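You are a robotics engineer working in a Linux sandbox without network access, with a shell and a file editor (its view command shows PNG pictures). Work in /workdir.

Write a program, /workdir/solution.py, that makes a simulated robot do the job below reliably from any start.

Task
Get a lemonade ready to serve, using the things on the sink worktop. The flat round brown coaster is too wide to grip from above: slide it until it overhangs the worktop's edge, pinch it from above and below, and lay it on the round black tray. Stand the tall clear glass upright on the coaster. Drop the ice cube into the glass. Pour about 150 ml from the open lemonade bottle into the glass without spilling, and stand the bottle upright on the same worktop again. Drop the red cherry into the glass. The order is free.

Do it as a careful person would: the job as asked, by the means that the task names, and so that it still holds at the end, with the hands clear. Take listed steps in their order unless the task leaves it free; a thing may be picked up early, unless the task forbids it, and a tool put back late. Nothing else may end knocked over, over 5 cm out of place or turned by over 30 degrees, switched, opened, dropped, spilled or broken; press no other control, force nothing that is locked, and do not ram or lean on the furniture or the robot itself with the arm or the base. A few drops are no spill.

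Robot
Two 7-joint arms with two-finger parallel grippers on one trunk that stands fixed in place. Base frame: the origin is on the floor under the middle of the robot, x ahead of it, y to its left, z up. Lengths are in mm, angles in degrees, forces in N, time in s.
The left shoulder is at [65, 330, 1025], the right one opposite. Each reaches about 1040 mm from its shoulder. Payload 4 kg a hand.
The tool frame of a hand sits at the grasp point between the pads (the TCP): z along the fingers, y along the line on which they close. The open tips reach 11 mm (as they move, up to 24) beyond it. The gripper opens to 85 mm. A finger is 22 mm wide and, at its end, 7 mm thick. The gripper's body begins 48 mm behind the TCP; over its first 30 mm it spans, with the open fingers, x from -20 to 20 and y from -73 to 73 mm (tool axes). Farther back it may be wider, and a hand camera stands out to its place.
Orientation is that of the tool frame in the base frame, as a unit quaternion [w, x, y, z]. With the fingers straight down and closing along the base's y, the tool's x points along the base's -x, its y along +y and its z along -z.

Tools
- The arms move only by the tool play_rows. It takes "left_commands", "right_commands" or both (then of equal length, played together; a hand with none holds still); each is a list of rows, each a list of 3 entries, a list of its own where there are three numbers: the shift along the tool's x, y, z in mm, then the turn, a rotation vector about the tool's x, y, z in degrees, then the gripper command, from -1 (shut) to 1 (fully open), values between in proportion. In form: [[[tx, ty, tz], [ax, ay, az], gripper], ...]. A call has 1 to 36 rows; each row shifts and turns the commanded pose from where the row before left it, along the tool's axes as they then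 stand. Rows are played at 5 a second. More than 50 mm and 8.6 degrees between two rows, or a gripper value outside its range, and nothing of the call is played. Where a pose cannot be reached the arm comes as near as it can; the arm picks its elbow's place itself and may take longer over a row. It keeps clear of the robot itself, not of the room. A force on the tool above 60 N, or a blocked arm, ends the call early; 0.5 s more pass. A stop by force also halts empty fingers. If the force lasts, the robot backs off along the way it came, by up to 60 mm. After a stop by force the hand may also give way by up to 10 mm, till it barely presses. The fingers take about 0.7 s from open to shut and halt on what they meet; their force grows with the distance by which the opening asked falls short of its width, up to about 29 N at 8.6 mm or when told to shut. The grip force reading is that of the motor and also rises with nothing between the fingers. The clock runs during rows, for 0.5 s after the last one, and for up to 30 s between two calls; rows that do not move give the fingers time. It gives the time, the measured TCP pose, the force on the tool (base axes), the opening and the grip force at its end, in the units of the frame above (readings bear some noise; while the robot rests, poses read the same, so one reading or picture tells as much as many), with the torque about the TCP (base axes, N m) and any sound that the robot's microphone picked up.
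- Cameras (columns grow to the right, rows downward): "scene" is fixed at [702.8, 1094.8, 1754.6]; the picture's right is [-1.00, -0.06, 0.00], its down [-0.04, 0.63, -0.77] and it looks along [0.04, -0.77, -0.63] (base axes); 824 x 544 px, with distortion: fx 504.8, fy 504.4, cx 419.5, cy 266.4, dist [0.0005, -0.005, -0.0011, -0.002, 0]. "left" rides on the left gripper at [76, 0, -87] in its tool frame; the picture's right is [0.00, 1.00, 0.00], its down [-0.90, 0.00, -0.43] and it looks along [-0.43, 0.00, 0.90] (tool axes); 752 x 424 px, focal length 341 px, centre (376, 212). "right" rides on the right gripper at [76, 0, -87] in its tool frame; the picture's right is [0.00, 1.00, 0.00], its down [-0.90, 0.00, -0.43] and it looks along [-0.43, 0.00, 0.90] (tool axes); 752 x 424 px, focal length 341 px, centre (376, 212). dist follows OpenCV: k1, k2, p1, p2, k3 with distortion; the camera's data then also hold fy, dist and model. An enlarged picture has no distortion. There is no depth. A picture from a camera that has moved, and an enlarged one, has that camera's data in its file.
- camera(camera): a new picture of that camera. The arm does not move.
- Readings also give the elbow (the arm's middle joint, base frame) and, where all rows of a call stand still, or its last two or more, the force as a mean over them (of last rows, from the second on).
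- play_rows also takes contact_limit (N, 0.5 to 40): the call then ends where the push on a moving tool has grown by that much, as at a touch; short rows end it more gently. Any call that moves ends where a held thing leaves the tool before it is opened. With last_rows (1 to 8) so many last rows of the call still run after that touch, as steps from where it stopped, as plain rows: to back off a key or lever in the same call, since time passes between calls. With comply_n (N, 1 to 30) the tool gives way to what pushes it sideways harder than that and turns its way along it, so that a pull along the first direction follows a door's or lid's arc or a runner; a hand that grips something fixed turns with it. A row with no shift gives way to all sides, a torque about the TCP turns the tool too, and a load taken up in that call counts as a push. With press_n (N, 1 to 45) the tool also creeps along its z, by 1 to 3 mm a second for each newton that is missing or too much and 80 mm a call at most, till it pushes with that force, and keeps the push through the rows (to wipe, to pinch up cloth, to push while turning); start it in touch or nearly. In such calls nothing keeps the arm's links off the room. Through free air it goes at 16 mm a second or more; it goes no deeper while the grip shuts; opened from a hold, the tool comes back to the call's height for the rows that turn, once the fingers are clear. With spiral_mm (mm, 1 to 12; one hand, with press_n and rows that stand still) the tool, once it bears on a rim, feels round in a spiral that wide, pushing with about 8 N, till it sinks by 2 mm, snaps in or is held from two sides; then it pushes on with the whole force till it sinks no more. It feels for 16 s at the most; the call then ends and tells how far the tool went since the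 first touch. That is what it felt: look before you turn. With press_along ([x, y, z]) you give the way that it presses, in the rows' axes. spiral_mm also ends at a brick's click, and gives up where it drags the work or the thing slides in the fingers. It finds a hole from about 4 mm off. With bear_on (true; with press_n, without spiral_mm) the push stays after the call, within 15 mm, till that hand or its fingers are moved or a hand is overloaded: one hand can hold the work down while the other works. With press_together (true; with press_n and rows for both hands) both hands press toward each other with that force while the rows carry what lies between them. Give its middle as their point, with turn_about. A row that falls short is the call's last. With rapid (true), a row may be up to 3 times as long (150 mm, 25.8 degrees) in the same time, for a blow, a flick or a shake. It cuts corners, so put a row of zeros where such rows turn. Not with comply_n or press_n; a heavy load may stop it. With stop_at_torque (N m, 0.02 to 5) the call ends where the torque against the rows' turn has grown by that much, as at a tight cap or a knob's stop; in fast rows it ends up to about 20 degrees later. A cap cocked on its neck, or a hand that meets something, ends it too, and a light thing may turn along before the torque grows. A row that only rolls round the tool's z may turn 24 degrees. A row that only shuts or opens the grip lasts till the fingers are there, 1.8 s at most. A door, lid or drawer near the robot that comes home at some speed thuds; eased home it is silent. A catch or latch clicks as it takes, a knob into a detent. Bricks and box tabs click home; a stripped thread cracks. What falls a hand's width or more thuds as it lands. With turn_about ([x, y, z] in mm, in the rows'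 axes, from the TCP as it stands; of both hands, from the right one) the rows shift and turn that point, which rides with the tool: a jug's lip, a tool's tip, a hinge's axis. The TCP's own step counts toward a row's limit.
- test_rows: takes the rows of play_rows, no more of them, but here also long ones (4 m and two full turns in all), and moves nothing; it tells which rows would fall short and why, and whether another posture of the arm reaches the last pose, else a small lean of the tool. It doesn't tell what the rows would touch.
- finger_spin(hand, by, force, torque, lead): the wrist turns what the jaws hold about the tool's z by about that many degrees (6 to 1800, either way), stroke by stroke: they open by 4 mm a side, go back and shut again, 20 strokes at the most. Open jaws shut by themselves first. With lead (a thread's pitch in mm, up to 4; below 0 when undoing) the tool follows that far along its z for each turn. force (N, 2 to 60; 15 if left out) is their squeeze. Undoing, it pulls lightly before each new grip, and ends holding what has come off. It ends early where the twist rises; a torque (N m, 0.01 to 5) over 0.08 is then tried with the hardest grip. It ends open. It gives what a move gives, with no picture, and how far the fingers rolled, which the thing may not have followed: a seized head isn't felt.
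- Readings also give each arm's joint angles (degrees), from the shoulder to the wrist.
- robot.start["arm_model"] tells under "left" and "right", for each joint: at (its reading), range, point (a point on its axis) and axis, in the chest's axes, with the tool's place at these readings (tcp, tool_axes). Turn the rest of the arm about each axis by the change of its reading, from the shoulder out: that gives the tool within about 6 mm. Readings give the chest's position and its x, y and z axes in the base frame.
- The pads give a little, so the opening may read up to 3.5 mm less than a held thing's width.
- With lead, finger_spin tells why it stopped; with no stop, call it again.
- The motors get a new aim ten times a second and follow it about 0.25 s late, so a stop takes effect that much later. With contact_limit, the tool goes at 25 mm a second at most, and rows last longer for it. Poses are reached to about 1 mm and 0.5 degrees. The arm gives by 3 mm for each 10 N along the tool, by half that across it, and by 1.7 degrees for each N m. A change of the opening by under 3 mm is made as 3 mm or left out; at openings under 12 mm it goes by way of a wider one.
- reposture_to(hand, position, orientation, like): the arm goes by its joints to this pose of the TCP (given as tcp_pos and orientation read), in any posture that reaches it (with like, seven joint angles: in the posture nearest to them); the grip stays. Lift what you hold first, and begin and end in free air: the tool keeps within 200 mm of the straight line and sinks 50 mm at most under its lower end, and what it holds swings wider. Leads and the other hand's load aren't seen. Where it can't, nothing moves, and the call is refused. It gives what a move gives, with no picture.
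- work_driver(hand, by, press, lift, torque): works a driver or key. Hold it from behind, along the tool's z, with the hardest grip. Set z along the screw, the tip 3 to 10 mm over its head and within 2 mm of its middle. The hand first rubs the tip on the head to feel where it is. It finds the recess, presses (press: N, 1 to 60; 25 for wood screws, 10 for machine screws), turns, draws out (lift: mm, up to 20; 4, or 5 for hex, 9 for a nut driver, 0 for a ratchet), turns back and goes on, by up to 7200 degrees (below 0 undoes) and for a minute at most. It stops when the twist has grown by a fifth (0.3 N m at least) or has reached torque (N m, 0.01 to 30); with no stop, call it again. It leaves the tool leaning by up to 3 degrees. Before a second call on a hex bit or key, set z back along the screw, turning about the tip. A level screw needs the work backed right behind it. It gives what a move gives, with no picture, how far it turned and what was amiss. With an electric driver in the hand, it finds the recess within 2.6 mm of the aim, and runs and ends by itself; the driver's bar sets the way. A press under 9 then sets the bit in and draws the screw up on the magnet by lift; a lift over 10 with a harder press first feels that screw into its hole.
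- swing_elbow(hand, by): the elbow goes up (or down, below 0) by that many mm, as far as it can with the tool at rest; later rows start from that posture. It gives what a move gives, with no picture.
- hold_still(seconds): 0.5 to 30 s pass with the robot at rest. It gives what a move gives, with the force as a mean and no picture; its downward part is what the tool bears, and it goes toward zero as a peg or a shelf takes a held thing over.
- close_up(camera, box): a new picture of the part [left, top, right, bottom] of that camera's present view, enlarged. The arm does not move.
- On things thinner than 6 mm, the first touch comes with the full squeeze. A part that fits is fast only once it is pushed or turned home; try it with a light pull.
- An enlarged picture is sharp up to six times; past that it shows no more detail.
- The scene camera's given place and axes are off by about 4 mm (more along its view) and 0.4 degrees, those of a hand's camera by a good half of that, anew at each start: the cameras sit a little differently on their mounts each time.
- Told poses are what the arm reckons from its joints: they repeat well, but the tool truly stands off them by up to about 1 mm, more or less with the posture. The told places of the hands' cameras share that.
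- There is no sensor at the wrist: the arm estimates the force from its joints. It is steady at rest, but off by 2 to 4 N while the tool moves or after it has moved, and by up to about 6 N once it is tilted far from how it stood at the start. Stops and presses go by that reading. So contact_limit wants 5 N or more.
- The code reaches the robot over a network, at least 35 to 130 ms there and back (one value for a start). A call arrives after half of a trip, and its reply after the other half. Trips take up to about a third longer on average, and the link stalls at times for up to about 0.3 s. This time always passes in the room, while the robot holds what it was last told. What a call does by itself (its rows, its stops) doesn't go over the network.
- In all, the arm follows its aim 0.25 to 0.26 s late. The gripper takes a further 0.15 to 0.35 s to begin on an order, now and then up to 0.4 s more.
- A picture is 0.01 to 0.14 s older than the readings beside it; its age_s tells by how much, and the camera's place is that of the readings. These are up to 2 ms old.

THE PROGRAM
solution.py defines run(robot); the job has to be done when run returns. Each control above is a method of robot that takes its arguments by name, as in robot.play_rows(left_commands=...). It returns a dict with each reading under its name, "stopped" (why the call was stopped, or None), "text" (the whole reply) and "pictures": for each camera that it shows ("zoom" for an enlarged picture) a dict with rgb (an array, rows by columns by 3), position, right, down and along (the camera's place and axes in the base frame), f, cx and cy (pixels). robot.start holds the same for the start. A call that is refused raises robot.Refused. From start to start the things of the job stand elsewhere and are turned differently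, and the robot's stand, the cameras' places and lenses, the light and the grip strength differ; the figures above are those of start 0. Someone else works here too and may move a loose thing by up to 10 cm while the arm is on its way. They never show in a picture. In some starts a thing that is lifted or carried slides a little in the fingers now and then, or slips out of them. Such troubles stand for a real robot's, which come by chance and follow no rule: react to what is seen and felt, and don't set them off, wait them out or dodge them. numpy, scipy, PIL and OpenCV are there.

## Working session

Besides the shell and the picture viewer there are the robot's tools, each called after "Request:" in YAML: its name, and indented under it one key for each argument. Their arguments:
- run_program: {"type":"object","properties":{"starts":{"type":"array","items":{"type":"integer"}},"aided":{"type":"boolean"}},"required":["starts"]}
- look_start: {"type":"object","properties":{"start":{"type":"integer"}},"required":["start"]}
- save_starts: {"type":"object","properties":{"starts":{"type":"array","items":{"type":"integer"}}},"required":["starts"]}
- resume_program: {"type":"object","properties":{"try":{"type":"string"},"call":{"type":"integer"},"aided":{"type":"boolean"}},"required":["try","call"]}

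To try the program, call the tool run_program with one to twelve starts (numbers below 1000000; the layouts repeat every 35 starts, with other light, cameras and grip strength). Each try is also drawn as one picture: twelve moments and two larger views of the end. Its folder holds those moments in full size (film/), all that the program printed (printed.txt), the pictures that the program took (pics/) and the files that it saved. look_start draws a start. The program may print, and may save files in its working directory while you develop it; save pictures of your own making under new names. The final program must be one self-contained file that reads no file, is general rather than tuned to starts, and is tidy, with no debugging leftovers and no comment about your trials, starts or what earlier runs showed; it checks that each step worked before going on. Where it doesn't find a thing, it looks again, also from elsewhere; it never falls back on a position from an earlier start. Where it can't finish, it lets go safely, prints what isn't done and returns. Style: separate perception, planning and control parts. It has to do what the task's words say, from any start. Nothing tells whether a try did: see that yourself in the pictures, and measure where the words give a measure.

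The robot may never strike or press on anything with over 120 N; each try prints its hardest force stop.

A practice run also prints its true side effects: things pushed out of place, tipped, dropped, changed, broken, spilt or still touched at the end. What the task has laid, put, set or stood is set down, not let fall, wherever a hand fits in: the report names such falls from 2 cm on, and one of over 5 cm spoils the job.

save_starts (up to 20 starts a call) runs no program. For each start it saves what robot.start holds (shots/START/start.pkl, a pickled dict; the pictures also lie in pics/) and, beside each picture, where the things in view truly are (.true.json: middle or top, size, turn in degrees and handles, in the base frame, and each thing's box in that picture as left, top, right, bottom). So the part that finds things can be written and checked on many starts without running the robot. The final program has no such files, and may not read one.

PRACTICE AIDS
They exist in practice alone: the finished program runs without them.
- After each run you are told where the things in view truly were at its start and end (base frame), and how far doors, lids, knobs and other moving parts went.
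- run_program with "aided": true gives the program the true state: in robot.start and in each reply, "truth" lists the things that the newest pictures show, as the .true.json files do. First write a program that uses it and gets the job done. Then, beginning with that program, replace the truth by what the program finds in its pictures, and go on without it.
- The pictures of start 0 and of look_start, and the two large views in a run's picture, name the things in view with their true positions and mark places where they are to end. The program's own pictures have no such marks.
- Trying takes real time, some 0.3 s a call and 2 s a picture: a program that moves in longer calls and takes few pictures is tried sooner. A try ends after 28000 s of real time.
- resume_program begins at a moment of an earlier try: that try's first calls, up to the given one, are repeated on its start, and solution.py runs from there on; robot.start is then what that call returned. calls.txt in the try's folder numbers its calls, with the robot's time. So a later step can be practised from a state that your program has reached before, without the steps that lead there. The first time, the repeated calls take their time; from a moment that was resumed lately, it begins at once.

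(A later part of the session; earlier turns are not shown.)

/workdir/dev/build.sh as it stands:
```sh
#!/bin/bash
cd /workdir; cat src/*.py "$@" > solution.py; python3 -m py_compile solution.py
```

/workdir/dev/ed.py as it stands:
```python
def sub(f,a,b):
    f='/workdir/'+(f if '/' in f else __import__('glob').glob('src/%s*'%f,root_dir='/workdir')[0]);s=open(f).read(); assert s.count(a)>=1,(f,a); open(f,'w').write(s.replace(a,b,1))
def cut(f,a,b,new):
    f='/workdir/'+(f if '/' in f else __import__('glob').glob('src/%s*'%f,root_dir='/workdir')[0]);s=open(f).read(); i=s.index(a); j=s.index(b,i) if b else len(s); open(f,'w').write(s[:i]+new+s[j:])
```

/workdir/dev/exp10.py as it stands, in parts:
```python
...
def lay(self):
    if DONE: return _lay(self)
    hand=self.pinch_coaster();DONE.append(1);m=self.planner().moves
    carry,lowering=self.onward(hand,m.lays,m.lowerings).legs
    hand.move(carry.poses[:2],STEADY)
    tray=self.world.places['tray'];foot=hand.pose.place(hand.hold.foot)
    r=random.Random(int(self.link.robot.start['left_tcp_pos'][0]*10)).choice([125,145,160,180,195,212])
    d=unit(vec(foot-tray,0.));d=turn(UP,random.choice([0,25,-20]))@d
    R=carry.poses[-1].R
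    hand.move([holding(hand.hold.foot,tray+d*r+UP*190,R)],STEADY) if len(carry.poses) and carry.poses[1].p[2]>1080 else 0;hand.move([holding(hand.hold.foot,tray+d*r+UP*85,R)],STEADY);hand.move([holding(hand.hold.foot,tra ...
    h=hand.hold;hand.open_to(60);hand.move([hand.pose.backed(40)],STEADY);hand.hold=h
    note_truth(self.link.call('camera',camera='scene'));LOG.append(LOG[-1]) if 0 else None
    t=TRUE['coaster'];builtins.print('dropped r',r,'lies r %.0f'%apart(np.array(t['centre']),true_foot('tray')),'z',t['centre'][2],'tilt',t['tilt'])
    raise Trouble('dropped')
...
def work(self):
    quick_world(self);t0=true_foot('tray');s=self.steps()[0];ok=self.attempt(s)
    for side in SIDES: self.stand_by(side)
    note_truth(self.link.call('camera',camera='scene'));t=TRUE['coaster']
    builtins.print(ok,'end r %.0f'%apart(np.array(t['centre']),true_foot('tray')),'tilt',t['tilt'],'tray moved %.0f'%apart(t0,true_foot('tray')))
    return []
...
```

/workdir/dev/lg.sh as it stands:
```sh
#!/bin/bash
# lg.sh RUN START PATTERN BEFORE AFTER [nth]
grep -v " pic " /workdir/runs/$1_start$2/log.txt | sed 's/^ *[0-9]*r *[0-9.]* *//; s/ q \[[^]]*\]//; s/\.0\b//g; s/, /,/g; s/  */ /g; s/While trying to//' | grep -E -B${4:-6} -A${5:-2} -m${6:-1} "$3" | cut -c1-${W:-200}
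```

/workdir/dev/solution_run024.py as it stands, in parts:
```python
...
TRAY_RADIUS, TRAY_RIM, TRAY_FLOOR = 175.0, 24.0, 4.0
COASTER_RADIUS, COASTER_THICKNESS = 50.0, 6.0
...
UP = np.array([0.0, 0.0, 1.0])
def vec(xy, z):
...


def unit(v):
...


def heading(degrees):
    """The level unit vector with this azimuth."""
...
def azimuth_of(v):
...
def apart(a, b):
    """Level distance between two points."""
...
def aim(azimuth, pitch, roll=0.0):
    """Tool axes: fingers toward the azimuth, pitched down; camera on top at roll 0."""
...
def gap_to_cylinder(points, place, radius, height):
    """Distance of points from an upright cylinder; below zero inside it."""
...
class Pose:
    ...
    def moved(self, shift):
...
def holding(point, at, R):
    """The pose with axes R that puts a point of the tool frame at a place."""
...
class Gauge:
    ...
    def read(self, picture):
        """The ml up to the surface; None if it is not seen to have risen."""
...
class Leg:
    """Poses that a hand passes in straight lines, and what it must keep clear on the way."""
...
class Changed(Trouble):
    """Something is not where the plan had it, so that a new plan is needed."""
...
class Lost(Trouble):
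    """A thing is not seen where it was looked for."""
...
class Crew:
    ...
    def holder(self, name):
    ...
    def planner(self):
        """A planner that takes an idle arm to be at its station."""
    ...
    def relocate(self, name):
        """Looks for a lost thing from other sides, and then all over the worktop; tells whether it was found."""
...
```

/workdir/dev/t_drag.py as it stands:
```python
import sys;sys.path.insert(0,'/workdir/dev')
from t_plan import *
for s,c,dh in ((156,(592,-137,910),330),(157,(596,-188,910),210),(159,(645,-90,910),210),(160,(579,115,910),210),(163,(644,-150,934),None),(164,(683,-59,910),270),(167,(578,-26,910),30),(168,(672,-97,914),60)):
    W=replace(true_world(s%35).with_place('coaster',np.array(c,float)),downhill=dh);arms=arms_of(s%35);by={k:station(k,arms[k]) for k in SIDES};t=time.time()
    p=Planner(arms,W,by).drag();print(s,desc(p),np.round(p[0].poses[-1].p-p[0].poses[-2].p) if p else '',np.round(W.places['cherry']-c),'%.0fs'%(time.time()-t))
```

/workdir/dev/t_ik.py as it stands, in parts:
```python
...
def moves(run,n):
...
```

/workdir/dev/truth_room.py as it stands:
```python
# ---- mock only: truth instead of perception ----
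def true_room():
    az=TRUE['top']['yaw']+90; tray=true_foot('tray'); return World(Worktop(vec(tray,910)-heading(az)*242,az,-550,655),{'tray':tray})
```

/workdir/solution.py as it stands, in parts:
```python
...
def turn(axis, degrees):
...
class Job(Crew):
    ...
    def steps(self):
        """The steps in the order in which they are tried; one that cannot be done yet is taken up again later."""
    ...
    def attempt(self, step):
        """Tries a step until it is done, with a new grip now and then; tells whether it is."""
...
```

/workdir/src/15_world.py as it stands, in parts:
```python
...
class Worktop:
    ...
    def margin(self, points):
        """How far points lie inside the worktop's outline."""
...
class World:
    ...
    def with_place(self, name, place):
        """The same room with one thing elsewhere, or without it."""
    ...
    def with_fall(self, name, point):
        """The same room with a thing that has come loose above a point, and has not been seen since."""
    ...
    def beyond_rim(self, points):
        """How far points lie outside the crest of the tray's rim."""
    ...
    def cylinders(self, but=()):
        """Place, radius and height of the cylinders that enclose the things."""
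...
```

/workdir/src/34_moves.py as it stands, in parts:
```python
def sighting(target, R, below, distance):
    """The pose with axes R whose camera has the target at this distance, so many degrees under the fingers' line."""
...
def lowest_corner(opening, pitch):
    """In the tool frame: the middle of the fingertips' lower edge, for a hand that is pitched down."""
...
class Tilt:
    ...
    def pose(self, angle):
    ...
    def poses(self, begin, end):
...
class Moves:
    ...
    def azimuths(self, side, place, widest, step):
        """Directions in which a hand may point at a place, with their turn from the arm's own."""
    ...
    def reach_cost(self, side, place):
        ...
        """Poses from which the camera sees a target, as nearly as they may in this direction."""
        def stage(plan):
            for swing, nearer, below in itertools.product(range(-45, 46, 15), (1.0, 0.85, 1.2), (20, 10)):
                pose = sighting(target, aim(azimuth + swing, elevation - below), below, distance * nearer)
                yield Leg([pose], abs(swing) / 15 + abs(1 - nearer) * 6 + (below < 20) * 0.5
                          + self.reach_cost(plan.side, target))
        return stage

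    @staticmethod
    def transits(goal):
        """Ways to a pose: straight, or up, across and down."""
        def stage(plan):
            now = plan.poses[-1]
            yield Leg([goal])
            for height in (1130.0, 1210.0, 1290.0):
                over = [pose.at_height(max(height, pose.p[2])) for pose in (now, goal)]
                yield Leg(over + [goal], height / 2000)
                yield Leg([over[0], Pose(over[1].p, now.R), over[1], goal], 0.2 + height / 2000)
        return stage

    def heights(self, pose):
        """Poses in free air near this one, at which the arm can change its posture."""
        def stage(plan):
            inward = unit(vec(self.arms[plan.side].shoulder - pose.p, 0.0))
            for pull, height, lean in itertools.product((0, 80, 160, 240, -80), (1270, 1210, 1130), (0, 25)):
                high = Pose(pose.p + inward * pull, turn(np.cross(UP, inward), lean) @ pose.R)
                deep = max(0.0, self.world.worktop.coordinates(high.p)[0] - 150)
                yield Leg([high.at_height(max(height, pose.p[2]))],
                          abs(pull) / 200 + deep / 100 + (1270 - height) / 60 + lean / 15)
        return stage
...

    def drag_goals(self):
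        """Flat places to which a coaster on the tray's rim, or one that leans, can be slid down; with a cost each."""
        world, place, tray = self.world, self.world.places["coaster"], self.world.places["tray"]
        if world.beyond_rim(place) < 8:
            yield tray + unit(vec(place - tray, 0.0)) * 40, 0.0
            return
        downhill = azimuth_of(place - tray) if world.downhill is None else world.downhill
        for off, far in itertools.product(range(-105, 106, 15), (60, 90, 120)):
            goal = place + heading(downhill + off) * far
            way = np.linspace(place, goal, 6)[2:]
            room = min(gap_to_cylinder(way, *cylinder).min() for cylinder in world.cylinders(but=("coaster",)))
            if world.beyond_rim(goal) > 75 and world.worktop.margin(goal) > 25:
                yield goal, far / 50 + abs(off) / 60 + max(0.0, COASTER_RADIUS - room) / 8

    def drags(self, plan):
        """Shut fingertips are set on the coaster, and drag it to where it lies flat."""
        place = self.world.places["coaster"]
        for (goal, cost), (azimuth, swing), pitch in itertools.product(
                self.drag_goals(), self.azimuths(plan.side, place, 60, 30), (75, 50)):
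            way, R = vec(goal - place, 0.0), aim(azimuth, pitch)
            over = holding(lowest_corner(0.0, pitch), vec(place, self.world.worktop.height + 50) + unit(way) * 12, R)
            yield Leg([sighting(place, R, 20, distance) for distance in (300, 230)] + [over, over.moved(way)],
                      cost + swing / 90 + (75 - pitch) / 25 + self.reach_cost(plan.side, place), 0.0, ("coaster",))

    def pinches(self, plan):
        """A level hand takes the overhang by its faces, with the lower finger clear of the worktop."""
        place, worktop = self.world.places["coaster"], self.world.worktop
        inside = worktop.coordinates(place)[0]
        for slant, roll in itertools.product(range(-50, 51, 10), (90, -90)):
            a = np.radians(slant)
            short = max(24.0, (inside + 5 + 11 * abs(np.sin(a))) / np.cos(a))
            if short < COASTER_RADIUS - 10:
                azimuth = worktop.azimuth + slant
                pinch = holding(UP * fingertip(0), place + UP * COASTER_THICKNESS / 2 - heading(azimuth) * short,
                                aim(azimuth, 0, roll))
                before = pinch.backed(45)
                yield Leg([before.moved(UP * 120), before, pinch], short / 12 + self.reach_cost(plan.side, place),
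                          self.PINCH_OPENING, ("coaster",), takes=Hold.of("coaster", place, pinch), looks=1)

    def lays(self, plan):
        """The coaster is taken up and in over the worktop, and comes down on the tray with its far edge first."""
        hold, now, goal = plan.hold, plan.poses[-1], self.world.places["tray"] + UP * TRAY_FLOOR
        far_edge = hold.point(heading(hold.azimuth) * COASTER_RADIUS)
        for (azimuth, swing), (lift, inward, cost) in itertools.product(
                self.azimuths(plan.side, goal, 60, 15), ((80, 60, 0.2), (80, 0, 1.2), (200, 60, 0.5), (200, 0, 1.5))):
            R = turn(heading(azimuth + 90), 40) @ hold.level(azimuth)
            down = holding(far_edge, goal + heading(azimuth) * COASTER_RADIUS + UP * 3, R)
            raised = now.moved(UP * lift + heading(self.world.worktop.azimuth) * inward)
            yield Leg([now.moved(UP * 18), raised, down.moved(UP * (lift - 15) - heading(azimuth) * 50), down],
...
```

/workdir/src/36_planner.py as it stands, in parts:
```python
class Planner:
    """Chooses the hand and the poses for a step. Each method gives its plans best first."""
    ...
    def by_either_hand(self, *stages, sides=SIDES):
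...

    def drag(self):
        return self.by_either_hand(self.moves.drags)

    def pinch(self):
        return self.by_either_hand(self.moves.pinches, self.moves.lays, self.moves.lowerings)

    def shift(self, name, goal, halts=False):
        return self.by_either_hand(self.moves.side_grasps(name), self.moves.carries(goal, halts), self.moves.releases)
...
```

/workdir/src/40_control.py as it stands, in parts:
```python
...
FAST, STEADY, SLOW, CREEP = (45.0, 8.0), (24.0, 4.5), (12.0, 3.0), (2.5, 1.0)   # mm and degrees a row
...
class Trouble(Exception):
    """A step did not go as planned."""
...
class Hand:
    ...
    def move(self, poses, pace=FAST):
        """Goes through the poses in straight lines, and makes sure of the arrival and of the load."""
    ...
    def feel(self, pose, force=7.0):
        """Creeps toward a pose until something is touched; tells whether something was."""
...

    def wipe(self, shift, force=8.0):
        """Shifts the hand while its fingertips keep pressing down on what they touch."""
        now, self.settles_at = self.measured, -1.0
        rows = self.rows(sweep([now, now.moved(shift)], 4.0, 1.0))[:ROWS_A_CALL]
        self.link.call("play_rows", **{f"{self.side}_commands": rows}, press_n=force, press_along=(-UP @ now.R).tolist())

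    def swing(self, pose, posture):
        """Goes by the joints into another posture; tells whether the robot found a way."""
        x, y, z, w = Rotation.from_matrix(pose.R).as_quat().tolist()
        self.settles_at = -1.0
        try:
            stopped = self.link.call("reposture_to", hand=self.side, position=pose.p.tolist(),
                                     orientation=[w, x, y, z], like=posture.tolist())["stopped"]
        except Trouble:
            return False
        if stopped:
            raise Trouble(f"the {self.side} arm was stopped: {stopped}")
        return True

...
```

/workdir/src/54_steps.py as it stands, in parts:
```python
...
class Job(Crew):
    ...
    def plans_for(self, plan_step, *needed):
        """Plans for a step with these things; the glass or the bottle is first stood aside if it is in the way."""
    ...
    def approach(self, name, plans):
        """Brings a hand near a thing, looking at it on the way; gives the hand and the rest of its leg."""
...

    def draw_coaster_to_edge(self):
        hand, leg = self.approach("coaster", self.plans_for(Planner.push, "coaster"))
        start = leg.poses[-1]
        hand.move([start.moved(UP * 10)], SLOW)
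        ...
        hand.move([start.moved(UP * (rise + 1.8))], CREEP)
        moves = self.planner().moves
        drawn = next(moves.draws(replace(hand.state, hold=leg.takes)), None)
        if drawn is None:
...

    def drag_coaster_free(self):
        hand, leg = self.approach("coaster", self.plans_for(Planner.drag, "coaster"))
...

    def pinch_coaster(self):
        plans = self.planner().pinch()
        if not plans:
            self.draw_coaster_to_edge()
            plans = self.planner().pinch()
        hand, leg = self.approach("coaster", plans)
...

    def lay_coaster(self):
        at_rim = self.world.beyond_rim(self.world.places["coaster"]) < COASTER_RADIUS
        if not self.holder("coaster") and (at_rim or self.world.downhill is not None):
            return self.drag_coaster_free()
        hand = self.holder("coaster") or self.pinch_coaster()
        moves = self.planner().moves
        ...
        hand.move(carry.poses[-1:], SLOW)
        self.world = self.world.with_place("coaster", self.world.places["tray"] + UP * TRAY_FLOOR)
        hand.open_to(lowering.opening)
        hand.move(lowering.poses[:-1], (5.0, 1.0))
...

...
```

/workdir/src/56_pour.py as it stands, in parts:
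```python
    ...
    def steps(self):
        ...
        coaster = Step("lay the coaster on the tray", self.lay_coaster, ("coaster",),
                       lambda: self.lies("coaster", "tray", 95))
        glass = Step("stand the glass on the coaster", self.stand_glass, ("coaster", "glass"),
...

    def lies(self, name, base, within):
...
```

```bash
cd /workdir; export OMP_NUM_THREADS=1 OPENBLAS_NUM_THREADS=1; python - <<'E'
import sys;sys.path.insert(0,'dev')
from ed import *
cut('34','''    def drag_goals(self):''','''    def pinches(''','''    def drags(self, plan):
        """Shut fingertips are set on a coaster that leans or lies close beside the tray, and drag it clear."""
        world, place = self.world, self.world.places["coaster"]
        downhill = azimuth_of(place - world.places["tray"]) if world.downhill is None else world.downhill
        for off, far in itertools.product(range(-105, 106, 15), (60, 90, 120)):
            way = heading(downhill + off) * far
            if world.beyond_rim(place + way) < 90 or world.worktop.margin(place + way) < 25:
                continue
            room = min(gap_to_cylinder(np.linspace(place, place + way, 6)[2:], *cylinder).min()
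                       for cylinder in world.cylinders(but=("coaster",)))
            for (azimuth, swing), pitch in itertools.product(self.azimuths(plan.side, place, 60, 30), (75, 50)):
                over = holding(lowest_corner(0.0, pitch), vec(place, world.worktop.height + 50) + unit(way) * 12,
                               aim(azimuth, pitch))
                yield self.stroke(plan, over, over.moved(way), far / 50 + abs(off) / 60 + swing / 90
                                  + (75 - pitch) / 25 + max(0.0, COASTER_RADIUS - room) / 8)

    def shoves(self, plan):
        """Shut fingertips pass just over the tray's rim, and push in a coaster that lies on it."""
        place, tray = self.world.places["coaster"], self.world.places["tray"]
        outward = azimuth_of(place - tray)
        ends = (place + heading(outward) * (COASTER_RADIUS + 30), tray + heading(outward) * (TRAY_RADIUS - 28))
        for quarter, pitch in itertools.product(range(0, 360, 90), (85, 70, 55)):
            behind, inside = (holding(lowest_corner(0.0, pitch), vec(end, tray[2] + TRAY_RIM + 2.5),
                                      aim(outward + quarter, pitch)) for end in ends)
            yield self.stroke(plan, behind, inside, (85 - pitch) / 15)

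    def stroke(self, plan, begin, end, cost):
        """The leg of a shut hand that looks at the coaster, and then moves it from one pose to another."""
        place = self.world.places["coaster"]
        looks = [sighting(place, begin.R, 20, distance) for distance in (300, 230)]
        return Leg(looks + [begin.moved(UP * 30), begin, end], cost + self.reach_cost(plan.side, place), 0.0,
                   ("coaster",), margin=0.0)

''')
cut('36','''    def drag(self):''','''    def pinch(''','''    def drag(self):
        return self.by_either_hand(self.moves.drags)

    def shove(self):
        return self.by_either_hand(self.moves.shoves)

''')
cut('54','''    def drag_coaster_free(self):''','''    def pinch_coaster(''','''    def get_coaster_off_rim(self):
        """A coaster that fell on the tray's rim is pushed in if it leans that way, and else dragged away."""
        inward = self.world.beyond_rim(self.world.places["coaster"]) < 8
        hand, leg = self.approach("coaster", self.plans_for(Planner.shove if inward else Planner.drag, "coaster"))
        above, begin, end = leg.poses
        hand.move([above, begin], STEADY)
        if inward:
            hand.move([end], (5.0, 1.0))
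        if hand.feel(hand.pose.moved(-UP * 50), 6.0) and not inward:
            hand.wipe(end.p - begin.p)
        hand.move([hand.pose.moved(UP * 80)], STEADY)
        self.world = self.world.with_fall("coaster", self.world.places["coaster"] + (end.p - begin.p) / 2)
        if not self.relocate("coaster"):
            raise Lost("coaster")

''')
cut('54','''        at_rim = self.world''','''        hand = self.holder("coaster") or''','''        at_rim = self.world.beyond_rim(self.world.places["coaster"]) < COASTER_RADIUS + 20
        if not self.holder("coaster") and (at_rim or self.world.downhill is not None):
            return self.get_coaster_off_rim()
''')
sub('56','''lambda: self.lies("coaster", "tray", 95))''','''lambda: self.lies("coaster", "tray", 114) and self.world.downhill is None)''')
sub('54','''        self.world = self.world.with_place("coaster", self.world.places["tray"] + UP * TRAY_FLOOR)
''','''        self.world = self.world.with_place("coaster", self.world.places["tray"] + UP * TRAY_FLOOR)
''')
s=open('dev/t_drag.py').read().replace(".drag();",".shove() if W.beyond_rim(W.places['coaster'])<8 else Planner(arms,W,by).drag();").replace("(168,(672,-97,914),60)","(168,(672,-97,914),60),(159,(698,-60,914),60),(160,(616,162,914),30),(156,(693,-169,910),None)")
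open('dev/t_drag.py','w').write(s)
E
dev/build.sh; python dev/t_drag.py; W=200 dev/lg.sh 033 156 "dropped" 0 40 | tail -28; W=200 dev/lg.sh 033 163 "no way was found" 25 3
```

```text
156 r3.5(19,75>19) [ 64. -64.   0.] [-32.   7.   0.] 0s
157 r6.6(14,75>14) [  31. -116.    0.] [-36. -42.   0.] 0s
159 r7.4(22,75>22) [-87. -23.   0.] [-35. -40.   0.] 0s
160 l8.5(-22,75>-22) [-64. -64.   0.] [-19. -45.   0.] 0s
163 r4.0(-26,70>-26) [46. 90.  0.] [-84. -30. -24.] 0s
164 r2.9(23,75>23) [  0. -60.   0.] [-123.   29.    0.] 0s
167 r5.3(30,75>30) [ 85. -85.   0.] [-18.  -4.   0.] 0s
168 r4.1(44,70>44) [50. 50.  0.] [-62. -83.  -4.] 0s
159 r4.2(56,70>56) [35. 54.  0.] [-88. -70.  -4.] 0s
160 l2.9(-49,85>-49) [53. 45.  0.] [-56. -92.  -4.] 0s
156 r2.8(14,75>14) [ -7. -60.   0.] [-133.   39.    0.] 1s
 lay the coaster on the tray: dropped.
57 l play 1 [662,-136,1031] F [-2,0,-2] w 30.8 0.1 
60.7 l play 14 [557,-150,1002] F [-1,0,-3] w 85 0.1 
63.4 l swin 0 [557,-150,1003] F [-2,-1,-3] w 85 0.2 ['left hand out of reach,approached as far as the arm can: row 1']
70.8 l play 29 [290,658,1268] F [0,-1,-1] w 85 0.1 
75.5 r play 16 [592,-74,1007] F [-1,-4,-3] w 85 0 
 inspect 14 coaster [ 694. -150. 910.] True 0.55 0.28 [-7,3,-12]
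79.8 r play 10 [661,-170,1110] F [0,1,-1] w 0 17.2 
82.2 r swin 0 [661,-171,1109] F [0,1,-1] w 0 17.8 ['right hand out of reach,approached as far as the arm can: row 1']
83 r play 1 [661,-171,1106] F [-1,1,-1] w 0 17.5 
 look 16 approach:coaster 0.74 0.24 err [2,5,-12]
85.8 r play 3 [664,-170,1034] F [0,0,1] w 0 18 
 look 18 approach:coaster 0.70 0.25 err [0,-1,-12]
87.8 r play 3 [690,-178,985] F [-1,0,0] w 0 17.9 
91.8 r play 21 [690,-179,952] F [-1,-1,0] w 0 17.9 stopped in row 18 (right hand): the force on the tool changed by as much as was asked; the commanded pose now ["stopped in row 18 (right hand): the f
 truth: coaster [692,-168,925] -> [693,-169,913] tilt 0
95.6 r play 16 [661,-226,936] F [1,3,5] w 0 17.6 
97 r play 4 [661,-229,1012] F [-1,0,-1] w 0 18.2 
100.7 r play 14 [288,-660,1269] F [0,-2,0] w 84.6 0.1 
106.1 l play 22 [525,-221,1002] F [-1,1,-2] w 85 0 
112.3 l play 22 [288,658,1270] F [-2,0,-1] w 85 0.1 
116.6 r play 16 [595,-76,1003] F [0,-4,-3] w 85 0.1 
 inspect 22 coaster [ 662. -221. 910.] True 0.64 0.26 [1,0,0]
 lay the coaster on the tray: no hand can get at the coaster.
124.7 r play 16 [289,-658,1269] F [-1,-2,0] w 84.6 0 
UNDONE []
2.6 l play 4 [374,336,1270] F [-1,2,-2] w 85.1 0 
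10.3 l repo 0 [290,658,1270] F [0,-1,-2] w 85.1 0 
18.6 r repo 0 [631,-365,1270] F [0,1,0] w 85.1 0.1 
20.2 r play 5 [712,-371,1065] F [1,0,-2] w 55 0.1 
 look 1 approach:coaster 0.66 0.18 err [1,-1,0]
22.3 r play 4 [772,-372,995] F [0,-1,0] w 55 0 
 look 3 approach:coaster 0.66 0.23 err [1,-1,0]
 truth: coaster [780,-370,913] -> [803,-451,913] tilt 0
24.3 r play 4 [843,-372,960] F [-1,0,0] w 55 0.1 
 look 5 approach:coaster 0.48 0.20 err [2,0,0] MOVED coaster [ 25. -80. 0.] err [2,0,0]
 lay the coaster on the tray: the coaster or something near it is not where it was.
28 r play 4 [736,-451,1065] F [2,0,-1] w 55 0.1 
 look 7 approach:coaster 0.71 0.19 err [1,0,0]
30.8 r play 4 [795,-453,994] F [1,0,-2] w 55 0.1 
 look 9 approach:coaster 0.69 0.19 err [1,-1,0]
32.6 r play 4 [865,-454,961] F [-1,0,-3] w 55 0 
 look 11 approach:coaster 0.54 0.25 err [1,0,0]
34.1 r play 2 [865,-454,946] F [2,1,-1] w 55 0 
36.4 r play 9 [865,-454,933] F [2,-2,0] w 55 0.4 stopped in row 9 (right hand): the force on the tool changed by as much as was asked; the commanded pose now l ["stopped in row 9 (right hand): the for
37.4 r play 2 [865,-451,934] F [2,-1,-1] w 55 0.1 
 truth: coaster [803,-451,913] -> [563,-451,913] tilt 0
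43.6 r play 28 [537,-452,939] F [4,-1,4] w 55 0.4 
46 r play 9 [494,-452,1047] F [1,0,-2] w 55 0 
 look 13 draw_coaster_to_edge:coaster 0.68 0.17 err [1,-1,0] MOVED coaster [73. -1. 0.] err [1,-1,0]
 lay the coaster on the tray: no way was found to take the coaster.
48.3 r play 2 [502,-453,1067] F [0,-1,-3] w 55 0.1 
 look 15 approach:coaster 0.75 0.17 err [1,0,0]
50.3 r play 4 [562,-451,995] F [0,1,-4] w 55 0.1 
```

```bash
cd /workdir; W=170 dev/lg.sh 033 164 "dropped" 0 400 | grep -E "truth|inspect|While|lay the|look|play (1[0-9]|2[0-9]|3[0-9]) .*w [0-9] " | head -60; echo; W=170 dev/lg.sh 033 167 "dropped" 0 400 | grep -E "truth|inspect|While|lay the|look|play (1[0-9]|2[0-9]|3[0-9]) .*w [0-9] " | head -40
```

```text
 lay the coaster on the tray: dropped.
 inspect 12 coaster [677. -62. 910.] True 0.54 0.28 [-2,-1,-13]
 look 14 approach:coaster 0.73 0.25 err [1,3,-13]
 look 16 approach:coaster 0.74 0.26 err [0,-2,-13]
78.4 r play 21 [688,-70,953] F [-2,-1,-1] w 0 23.6 stopped in row 18 (right hand): the force on the tool changed by as much as was asked; the commanded pose now ["stopped
82.2 r play 16 [658,-119,936] F [0,3,4] w 0 23 
 inspect 20 coaster [ 660. -113. 910.] True 0.58 0.28 [-3,2,-13]
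 look 22 approach:coaster 0.74 0.24 err [0,-1,-13]
 look 24 approach:coaster 0.75 0.25 err [0,-1,-13]
155.2 r play 21 [688,-70,953] F [-2,-2,1] w 0 23.5 stopped in row 18 (right hand): the force on the tool changed by as much as was asked; the commanded pose now ["stopped
158.8 r play 15 [658,-121,936] F [1,1,4] w 0 23.1 
 inspect 28 coaster [ 660. -114. 910.] True 0.55 0.29 [-3,1,-13]
173.1 r play 11 [663,-72,1103] F [0,-1,-2] w 0 17.2 
 look 30 approach:coaster 0.69 0.24 err [0,4,-13]
 look 32 approach:coaster 0.76 0.26 err [0,-2,-13]
181.5 r play 21 [690,-76,951] F [-1,-1,0] w 0 17.3 stopped in row 18 (right hand): the force on the tool changed by as much as was asked; the commanded pose now ["stopped
185.1 r play 15 [674,-130,936] F [1,4,6] w 0 16.7 
 inspect 36 coaster [ 674. -123. 910.] True 0.55 0.29 [-2,2,-12]
 look 38 approach:coaster 0.73 0.25 err [2,4,-12]
 look 40 approach:coaster 0.76 0.24 err [0,-1,-12]
263 r play 21 [685,-70,953] F [-2,-1,1] w 0 18.9 stopped in row 17 (right hand): the force on the tool changed by as much as was asked; the commanded pose now ["stopped i
 truth: coaster [690,-65,925] -> [687,-67,928] tilt 19
266.8 r play 16 [634,-100,936] F [-1,-1,5] w 0 18.4 
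 inspect 44 coaster [638. -96. 910.] True 0.52 0.28 [-4,1,-12]
281.3 r play 10 [662,-76,1102] F [0,-1,0] w 0 23.9 
 look 46 approach:coaster 0.69 0.26 err [0,3,-12]
 look 48 approach:coaster 0.73 0.26 err [0,-2,-12]
289.4 r play 21 [684,-77,952] F [-2,-2,0] w 0 23.4 stopped in row 17 (right hand): the force on the tool changed by as much as was asked; the commanded pose now ["stopped
 truth: coaster [688,-67,925] -> [671,-87,913] tilt 0
293.2 r play 16 [642,-116,942] F [3,3,7] w 0 19.2 
 inspect 52 coaster [ 645. -112. 910.] True 0.78 0.43 [-1,0,0]
 look 54 approach:coaster 0.69 0.21 err [0,0,0]
 look 56 approach:coaster 0.66 0.24 err [0,1,0]
 look 58 approach:coaster 0.52 0.16 err [1,1,0]
 truth: coaster [670,-88,913] -> [495,-126,913] tilt 0
 look 60 draw_coaster_to_edge:coaster 0.80 0.16 err [0,-1,0]
 look 62 approach:coaster 0.52 0.19 err [-2,0,0]
 look 64 lay_coaster:tray 0.43 0.25 err [-2,2,0]
 truth: coaster [735,158,952] -> [732,155,946] tilt 37
 truth: coaster [732,155,946] -> [725,149,917] tilt 0
 look 66 lay_coaster:coaster 0.85 0.28 err [-2,0,0]

 lay the coaster on the tray: dropped.
 inspect 14 coaster [560. 13. 910.] True 0.61 0.28 [1,0,-16]
 look 16 approach:coaster 0.73 0.26 err [1,0,-16]
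 look 18 approach:coaster 0.76 0.28 err [1,0,-16]
129.2 r play 21 [580,-21,954] F [0,-1,1] w 0 31 stopped in row 17 (right hand): the force on the tool changed by as much as was asked; the commanded pose now ["stopped in
 truth: coaster [566,-14,928] -> [565,-21,928] tilt 18
136 r play 31 [662,-104,935] F [-2,4,8] w 0 31.1 
 inspect 22 coaster [ 653. -100. 910.] True 0.60 0.25 [1,0,-15]
151.8 r play 11 [546,-36,1099] F [0,0,0] w 0 28.1 
 look 24 approach:coaster 0.76 0.26 err [0,1,-15]
 look 26 approach:coaster 0.77 0.29 err [1,0,-15]
160.3 r play 21 [580,-31,952] F [0,-1,1] w 0 28.6 stopped in row 15 (right hand): the force on the tool changed by as much as was asked; the commanded pose now ["stopped 
 truth: coaster [565,-21,927] -> [562,-16,913] tilt 0
167.1 r play 31 [665,-113,936] F [-4,3,8] w 0 28.7 
 truth: cherry [554,-23,919] -> [487,-8,919] tilt 0
 inspect 30 coaster [ 651. -106. 910.] True 0.81 0.27 [1,0,0]
 lay the coaster on the tray: no hand can get at the coaster.
```

```bash
cd /workdir; export OMP_NUM_THREADS=1 OPENBLAS_NUM_THREADS=1; python - <<'E'
import sys;sys.path.insert(0,'dev')
from ed import *
cut('34','''    def drags(self, plan):''','''    def pinches(''','''    def shoves(self, plan):
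        """Shut fingertips push a fallen coaster off the tray's rim: inward over the rim, or away along the worktop."""
        world, place, tray = self.world, self.world.places["coaster"], self.world.places["tray"]
        outward = azimuth_of(place - tray)
        height, ways = 1.5, [heading(outward + off) * far for off in range(-90, 91, 10) for far in (60, 90, 120)]
        if world.beyond_rim(place) < 8:
            height, ways = TRAY_RIM + 2.5, [heading(outward) * (88 - apart(place, tray))]
        for way in (way for way in ways if world.worktop.margin(place + way) > 20):
            room = min(gap_to_cylinder(np.linspace(place, place + way, 6)[1:], *cylinder).min()
                       for cylinder in world.cylinders(but=("tray", "coaster")))
            cost = (max(0.0, COASTER_RADIUS - room) / 6 + max(0.0, 95 - abs(world.beyond_rim(place + way))) / 12
                    + np.linalg.norm(way) / 100 + self.reach_cost(plan.side, place))
            for quarter, pitch in itertools.product(range(0, 360, 90), (85, 70)):
                R = aim(azimuth_of(way) + quarter, pitch)
                behind = holding(lowest_corner(0.0, pitch), vec(place, tray[2] + height) - unit(way) * 80, R)
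                yield Leg([sighting(place, R, 20, distance) for distance in (300, 230)]
                          + [behind.moved(UP * 40), behind, behind.moved(way + unit(way) * 20)],
                          cost + (85 - pitch) / (15 if quarter else 5), 0.0, ("coaster",), margin=0.0)

''')
cut('36','''    def drag(self):''','''    def shove(''','')
cut('40','''    def wipe(''','''    def swing(''','')
cut('54','''    def draw_coaster_to_edge(self):''','''        moves = self.planner().moves
        drawn''','''    @staticmethod
    def touch_down(hand, pose):
        """Brings the fingertips to just above the worktop, which they feel for near this pose."""
        hand.move([pose.moved(UP * 10)], SLOW)
        touched = hand.feel(pose.moved(-UP * 12), 6.0)
        rise = hand.pose.p[2] - pose.p[2]
        if not touched or rise > 3.0:
            raise Trouble("the fingertips did not come down on the worktop")
        hand.move([pose.moved(UP * (rise + 1.8))], CREEP)

    def draw_coaster_to_edge(self):
        hand, leg = self.approach("coaster", self.plans_for(Planner.push, "coaster"))
        self.touch_down(hand, leg.poses[-1])
''')
cut('54','''    def get_coaster_off_rim(self):''','''    def pinch_coaster(''','''    def shove_coaster_off_rim(self):
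        hand, leg = self.approach("coaster", self.plans_for(Planner.shove, "coaster"))
        (above, behind, end), place = leg.poses, self.world.places["coaster"]
        hand.move([above], STEADY)
        if self.world.beyond_rim(place) < 8:
            hand.move([behind, end], SLOW)
            hand.feel(end.moved(-UP * TRAY_RIM), 6.0)
        else:
            self.touch_down(hand, behind)
            hand.move([hand.pose.moved(end.p - behind.p)], SLOW)
        hand.move([end.moved(UP * 80)], STEADY)
        self.world = self.world.with_fall("coaster", place + 0.7 * (end.p - behind.p))
        if not self.relocate("coaster"):
            raise Lost("coaster")

''')
sub('54','get_coaster_off_rim','shove_coaster_off_rim')
sub('54','''            plans = self.planner().pinch()
        hand, leg''','''            plans = self.planner().pinch()
        if not plans:
            raise Changed("the coaster does not overhang far enough")
        hand, leg''')
s=open('dev/t_drag.py').read().replace(" if W.beyond_rim(W.places['coaster'])<8 else Planner(arms,W,by).drag()","")
open('dev/t_drag.py','w').write(s)
E
dev/build.sh; python dev/t_drag.py; dev/build.sh dev/log.py dev/truth_room.py dev/exp10.py
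```

```text
156 r5.1(45,85>45) [100. -98.   0.] [-32.   7.   0.] 1s
157 r7.6(-141,85>-141) [  86. -110.    0.] [-36. -42.   0.] 1s
159 NONE  [-35. -40.   0.] 2s
160 l6.7(-126,85>-126) [-89.  65.   0.] [-19. -45.   0.] 1s
163 r6.0(-26,70>-26) [45. 89.  0.] [-84. -30. -24.] 0s
164 r4.6(69,70>69) [132. -48.   0.] [-123.   29.    0.] 2s
167 r8.2(41,85>41) [  92. -105.    0.] [-18.  -4.   0.] 1s
168 l6.4(-45,70>-45) [50. 49.  0.] [-62. -83.  -4.] 0s
159 l6.3(-33,70>-33) [35. 53.  0.] [-88. -70.  -4.] 0s
160 l4.6(40,85>40) [52. 44.  0.] [-56. -92.  -4.] 0s
156 r3.7(12,70>12) [-107.  -25.    0.] [-133.   39.    0.] 3s
```

```bash
cd /workdir; python - <<'E'
s=open('dev/exp10.py').read()
s=s.replace("ok=self.attempt(s)","ok=self.attempt(s) or (self.attempt(self.steps()[3]) and self.attempt(s))")
s=s.replace("[125,145,160,180,195,212]","[125,145,160,180,195,212]").replace("d=turn(UP,random.choice([0,25,-20]))@d","d=turn(UP,random.Random(r).choice([0,0,15,-15]))@d")
open('dev/exp10.py','w').write(s)
E
dev/build.sh dev/log.py dev/truth_room.py dev/exp10.py; python -c "import ast;ast.parse(open('solution.py').read())"
```

```text
(no output)
```

Request:
run_program:
  starts: [156,159,160,163,164,167,168,165]
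  aided: true

```text
start 156: the program ran to its end; ended at 1492 s after 854 calls; force stops 0; side effects: cherry on the floor; spare coaster on the floor; spare coaster was dropped, not set down; picture: runs/034_start156/film.png
truly, at the start (base frame, mm): coaster middle [604.0, -322.0, 913.0], turned 144.0 degrees; round tray middle [720.0, 50.0, 922.0], turned 180.0 degrees; tall glass middle [924.0, -375.0, 985.0], turned -33.0 degrees; ice cube middle [636.0, 322.0, 922.0], turned 145.0 degrees; lemonade bottle middle [710.0, 528.0, 1026.0], turned -59.0 degrees; right sink unit worktop top [788.0, 90.0, 910.0], turned -90.0 degrees; cocktail cherry middle [560.0, -130.0, 919.0], turned 180.0 degrees
truly, at the end (base frame, mm): coaster middle [145.0, -1274.0, 3.0], turned 41.0 degrees; round tray middle [720.0, 50.0, 922.0], turned 180.0 degrees; tall glass middle [924.0, -375.0, 985.0], turned -33.0 degrees; ice cube middle [636.0, 322.0, 922.0], turned 145.0 degrees; lemonade bottle middle [710.0, 528.0, 1026.0], turned -59.0 degrees; right sink unit worktop top [788.0, 90.0, 910.0], turned -90.0 degrees
truly, parts that move: sink unit cupboard door turns from 0 (shut) to 94 (open) degrees: 0 at the start, 0 to 0 on the way, 0 at the end; tap lever turns from 0 (shut) to 40 (open) degrees: -0 at the start, -0 to -0 on the way, -0 at the end; tap spout turns from 0 (shut) to 60 (open) degrees: 0 at the start, 0 to 0 on the way, 0 at the end; spray bottle trigger turns from 0 (shut) to 20 (open) degrees: -0 at the start, -0 to -0 on the way, -0 at the end
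dropped r 212 lies r 251 z 927.0 tilt 17
False end r 1443 tilt 0 tray moved 0
UNDONE; []; ml 0; clock 1492; lay the coaster on the tray: dropped.; lay the coaster on the tray: the coaster is not in sight.; drop the cherry into the glass: the cherry is not in sight.

start 159: the program ran to its end; ended at 163 s after 109 calls; force stops 0; side effects: none; picture: runs/034_start159/film.png
truly, at the start (base frame, mm): coaster middle [693.0, -416.0, 913.0], turned -68.0 degrees; round tray middle [770.0, 50.0, 922.0], turned 180.0 degrees; tall glass middle [726.0, -202.0, 985.0], turned 54.0 degrees; ice cube middle [702.0, 481.0, 922.0], turned -59.0 degrees; lemonade bottle middle [843.0, 520.0, 1026.0], turned 53.0 degrees; right sink unit worktop top [838.0, 90.0, 910.0], turned -90.0 degrees; cocktail cherry middle [610.0, -130.0, 919.0], turned 180.0 degrees
truly, at the end (base frame, mm): coaster middle [734.0, -49.0, 917.0], turned -74.0 degrees; round tray middle [770.0, 50.0, 922.0], turned 180.0 degrees; tall glass middle [769.0, -230.0, 985.0], turned 55.0 degrees; ice cube middle [702.0, 481.0, 922.0], turned -59.0 degrees; lemonade bottle middle [843.0, 520.0, 1026.0], turned 53.0 degrees; right sink unit worktop top [838.0, 90.0, 910.0], turned -90.0 degrees; cocktail cherry middle [610.0, -130.0, 919.0], turned 180.0 degrees
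truly, parts that move: spray bottle trigger turns from 0 (shut) to 20 (open) degrees: -0 at the start, -0 to -0 on the way, -0 at the end
dropped r 160 lies r 144 z 931.0 tilt 17
True end r 105 tilt 0 tray moved 0
UNDONE; []; ml 0; clock 163; lay the coaster on the tray: dropped.; lay the coaster on the tray: the glass was in the way.

start 160: the program ran to its end; ended at 222 s after 136 calls; force stops 0; side effects: none; picture: runs/034_start160/film.png
truly, at the start (base frame, mm): coaster middle [633.0, -107.0, 913.0], turned 49.0 degrees; round tray middle [720.0, 250.0, 922.0], turned 180.0 degrees; tall glass middle [930.0, -127.0, 985.0], turned -67.0 degrees; ice cube middle [524.0, 512.0, 922.0], turned 164.0 degrees; lemonade bottle middle [704.0, 706.0, 1026.0], turned -21.0 degrees; right sink unit worktop top [788.0, 290.0, 910.0], turned -90.0 degrees; cocktail cherry middle [560.0, 70.0, 919.0], turned 180.0 degrees
truly, at the end (base frame, mm): coaster middle [721.0, 249.0, 917.0], turned 81.0 degrees; round tray middle [720.0, 250.0, 922.0], turned 180.0 degrees; tall glass middle [930.0, -127.0, 985.0], turned -67.0 degrees; ice cube middle [524.0, 512.0, 922.0], turned 164.0 degrees; lemonade bottle middle [704.0, 706.0, 1026.0], turned -21.0 degrees; right sink unit worktop top [788.0, 290.0, 910.0], turned -90.0 degrees; cocktail cherry middle [553.0, 61.0, 919.0], turned 166.0 degrees
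truly, parts that move: spray bottle trigger turns from 0 (shut) to 20 (open) degrees: -0 at the start, -0 to -0 on the way, -0 at the end; sink unit cupboard door turns from 0 (shut) to 94 (open) degrees: 0 at the start, 0 to 0 on the way, 0 at the end
dropped r 195 lies r 188 z 931.0 tilt 23
True end r 1 tilt 0 tray moved 0
UNDONE; []; ml 0; clock 222; lay the coaster on the tray: dropped.

start 163: the program ran to its end; ended at 284 s after 153 calls; force stops 0; side effects: none; picture: runs/034_start163/film.png
truly, at the start (base frame, mm): coaster middle [780.0, -370.0, 913.0], turned 38.0 degrees; round tray middle [720.0, 0.0, 922.0], turned 180.0 degrees; tall glass middle [968.0, -298.0, 985.0], turned -161.0 degrees; ice cube middle [765.0, 324.0, 922.0], turned -132.0 degrees; lemonade bottle middle [661.0, 454.0, 1026.0], turned 122.0 degrees; right sink unit worktop top [788.0, 40.0, 910.0], turned -90.0 degrees; cocktail cherry middle [560.0, -180.0, 919.0], turned 180.0 degrees
truly, at the end (base frame, mm): coaster middle [716.0, 2.0, 917.0], turned -12.0 degrees; round tray middle [720.0, 0.0, 922.0], turned 180.0 degrees; tall glass middle [968.0, -298.0, 985.0], turned -161.0 degrees; ice cube middle [765.0, 324.0, 922.0], turned -132.0 degrees; lemonade bottle middle [661.0, 454.0, 1026.0], turned 122.0 degrees; right sink unit worktop top [788.0, 40.0, 910.0], turned -90.0 degrees; cocktail cherry middle [560.0, -180.0, 919.0], turned 180.0 degrees
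truly, parts that move: spray bottle trigger turns from 0 (shut) to 20 (open) degrees: -0 at the start, -0 to -0 on the way, -0 at the end; sink unit cupboard door turns from 0 (shut) to 94 (open) degrees: 0 at the start, 0 to 0 on the way, 0 at the end
dropped r 180 lies r 189 z 931.0 tilt 22
True end r 4 tilt 0 tray moved 0
UNDONE; []; ml 0; clock 284; lay the coaster on the tray: dropped.; lay the coaster on the tray: the coaster or something near it is not where it was.

start 164: the program ran to its end; ended at 196 s after 101 calls; force stops 0; side effects: none; picture: runs/034_start164/film.png
truly, at the start (base frame, mm): coaster middle [758.0, -129.0, 913.0], turned 66.0 degrees; round tray middle [720.0, 150.0, 922.0], turned 180.0 degrees; tall glass middle [771.0, -313.0, 985.0], turned -55.0 degrees; ice cube middle [759.0, 362.0, 922.0], turned 142.0 degrees; lemonade bottle middle [870.0, 386.0, 1026.0], turned 139.0 degrees; right sink unit worktop top [788.0, 190.0, 910.0], turned -90.0 degrees; cocktail cherry middle [560.0, -30.0, 919.0], turned 180.0 degrees
truly, at the end (base frame, mm): coaster middle [717.0, 150.0, 917.0], turned 105.0 degrees; round tray middle [720.0, 150.0, 922.0], turned 180.0 degrees; tall glass middle [771.0, -313.0, 985.0], turned -55.0 degrees; ice cube middle [759.0, 362.0, 922.0], turned 142.0 degrees; lemonade bottle middle [870.0, 386.0, 1026.0], turned 139.0 degrees; right sink unit worktop top [788.0, 190.0, 910.0], turned -90.0 degrees; cocktail cherry middle [555.0, -40.0, 919.0], turned -178.0 degrees
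truly, parts that move: sink unit cupboard door turns from 0 (shut) to 94 (open) degrees: 0 at the start, 0 to 0 on the way, 0 at the end; spray bottle trigger turns from 0 (shut) to 20 (open) degrees: -0 at the start, -0 to -0 on the way, -0 at the end
dropped r 195 lies r 192 z 930.0 tilt 21
True end r 3 tilt 0 tray moved 0
UNDONE; []; ml 0; clock 196; lay the coaster on the tray: dropped.

start 167: the program ran to its end; ended at 836 s after 455 calls; force stops 0; side effects: none; picture: runs/034_start167/film.png
truly, at the start (base frame, mm): coaster middle [717.0, -257.0, 913.0], turned 175.0 degrees; round tray middle [720.0, 150.0, 922.0], turned 180.0 degrees; tall glass middle [764.0, -136.0, 985.0], turned 1.0 degrees; ice cube middle [781.0, 419.0, 922.0], turned 116.0 degrees; lemonade bottle middle [619.0, 602.0, 1026.0], turned -28.0 degrees; right sink unit worktop top [788.0, 190.0, 910.0], turned -90.0 degrees; cocktail cherry middle [560.0, -30.0, 919.0], turned 180.0 degrees
truly, at the end (base frame, mm): coaster middle [814.0, -69.0, 913.0], turned -90.0 degrees; round tray middle [720.0, 150.0, 922.0], turned -180.0 degrees; tall glass middle [717.0, -210.0, 985.0], turned -37.0 degrees; ice cube middle [781.0, 419.0, 922.0], turned 116.0 degrees; lemonade bottle middle [619.0, 602.0, 1026.0], turned -28.0 degrees; right sink unit worktop top [788.0, 190.0, 910.0], turned -90.0 degrees
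truly, parts that move: sink unit cupboard door turns from 0 (shut) to 94 (open) degrees: 0 at the start, 0 to 0 on the way, 0 at the end; spray bottle trigger turns from 0 (shut) to 20 (open) degrees: -0 at the start, -0 to -0 on the way, -0 at the end
dropped r 195 lies r 222 z 928.0 tilt 18
False end r 238 tilt 0 tray moved 0
UNDONE; []; ml 0; clock 836; lay the coaster on the tray: the glass was in the way.; lay the coaster on the tray: the right hand was stopped: it fell short by 62 mm and 0 degrees.; lay the coaster on the tray: the coaster or something near it is not where it was.; lay the coaster on the tray: no hand can get at the coaster.; drop the cherry into the glass: the cherry is not in sight.; lay the coaster on the tray: no hand can get at the coaster.

start 168: the program ran to its end; ended at 110 s after 73 calls; force stops 0; side effects: none; picture: runs/034_start168/film.png
truly, at the start (base frame, mm): coaster middle [660.0, -407.0, 913.0], turned -118.0 degrees; round tray middle [770.0, 0.0, 922.0], turned 180.0 degrees; tall glass middle [732.0, -284.0, 985.0], turned 98.0 degrees; ice cube middle [761.0, 373.0, 922.0], turned 60.0 degrees; lemonade bottle middle [613.0, 320.0, 1026.0], turned 104.0 degrees; right sink unit worktop top [838.0, 40.0, 910.0], turned -90.0 degrees; cocktail cherry middle [610.0, -180.0, 919.0], turned 180.0 degrees
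truly, at the end (base frame, mm): coaster middle [709.0, -82.0, 917.0], turned -122.0 degrees; round tray middle [770.0, 0.0, 922.0], turned 180.0 degrees; tall glass middle [732.0, -284.0, 985.0], turned 98.0 degrees; ice cube middle [761.0, 373.0, 922.0], turned 60.0 degrees; lemonade bottle middle [613.0, 320.0, 1026.0], turned 104.0 degrees; right sink unit worktop top [838.0, 40.0, 910.0], turned -90.0 degrees; cocktail cherry middle [610.0, -180.0, 919.0], turned 180.0 degrees
truly, parts that move: spray bottle trigger turns from 0 (shut) to 20 (open) degrees: -0 at the start, -0 to -0 on the way, -0 at the end; sink unit cupboard door turns from 0 (shut) to 94 (open) degrees: 0 at the start, 0 to 0 on the way, 0 at the end
dropped r 145 lies r 128 z 928.0 tilt 13
True end r 102 tilt 0 tray moved 0
UNDONE; []; ml 0; clock 110; lay the coaster on the tray: dropped.

start 165: the program ran to its end; ended at 279 s after 146 calls; force stops 0; side effects: none; picture: runs/034_start165/film.png
truly, at the start (base frame, mm): coaster middle [668.0, -340.0, 913.0], turned -2.0 degrees; round tray middle [770.0, 100.0, 922.0], turned 180.0 degrees; tall glass middle [887.0, -266.0, 985.0], turned -63.0 degrees; ice cube middle [563.0, 315.0, 922.0], turned 15.0 degrees; lemonade bottle middle [738.0, 487.0, 1026.0], turned 37.0 degrees; right sink unit worktop top [838.0, 140.0, 910.0], turned -90.0 degrees; cocktail cherry middle [610.0, -80.0, 919.0], turned 180.0 degrees
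truly, at the end (base frame, mm): coaster middle [776.0, 98.0, 917.0], turned -7.0 degrees; round tray middle [770.0, 100.0, 922.0], turned 180.0 degrees; tall glass middle [887.0, -266.0, 985.0], turned -63.0 degrees; ice cube middle [563.0, 315.0, 922.0], turned 15.0 degrees; lemonade bottle middle [738.0, 487.0, 1026.0], turned 37.0 degrees; right sink unit worktop top [838.0, 140.0, 910.0], turned -90.0 degrees; cocktail cherry middle [873.0, -258.0, 933.0], turned -131.0 degrees
truly, parts that move: spray bottle trigger turns from 0 (shut) to 20 (open) degrees: -0 at the start, -0 to -0 on the way, -0 at the end; sink unit cupboard door turns from 0 (shut) to 94 (open) degrees: 0 at the start, 0 to 0 on the way, 0 at the end
dropped r 212 lies r 221 z 928.0 tilt 17
True end r 6 tilt 0 tray moved 0
UNDONE; []; ml 0; clock 279; lay the coaster on the tray: dropped.; lay the coaster on the tray: no hand can get at the coaster.
```

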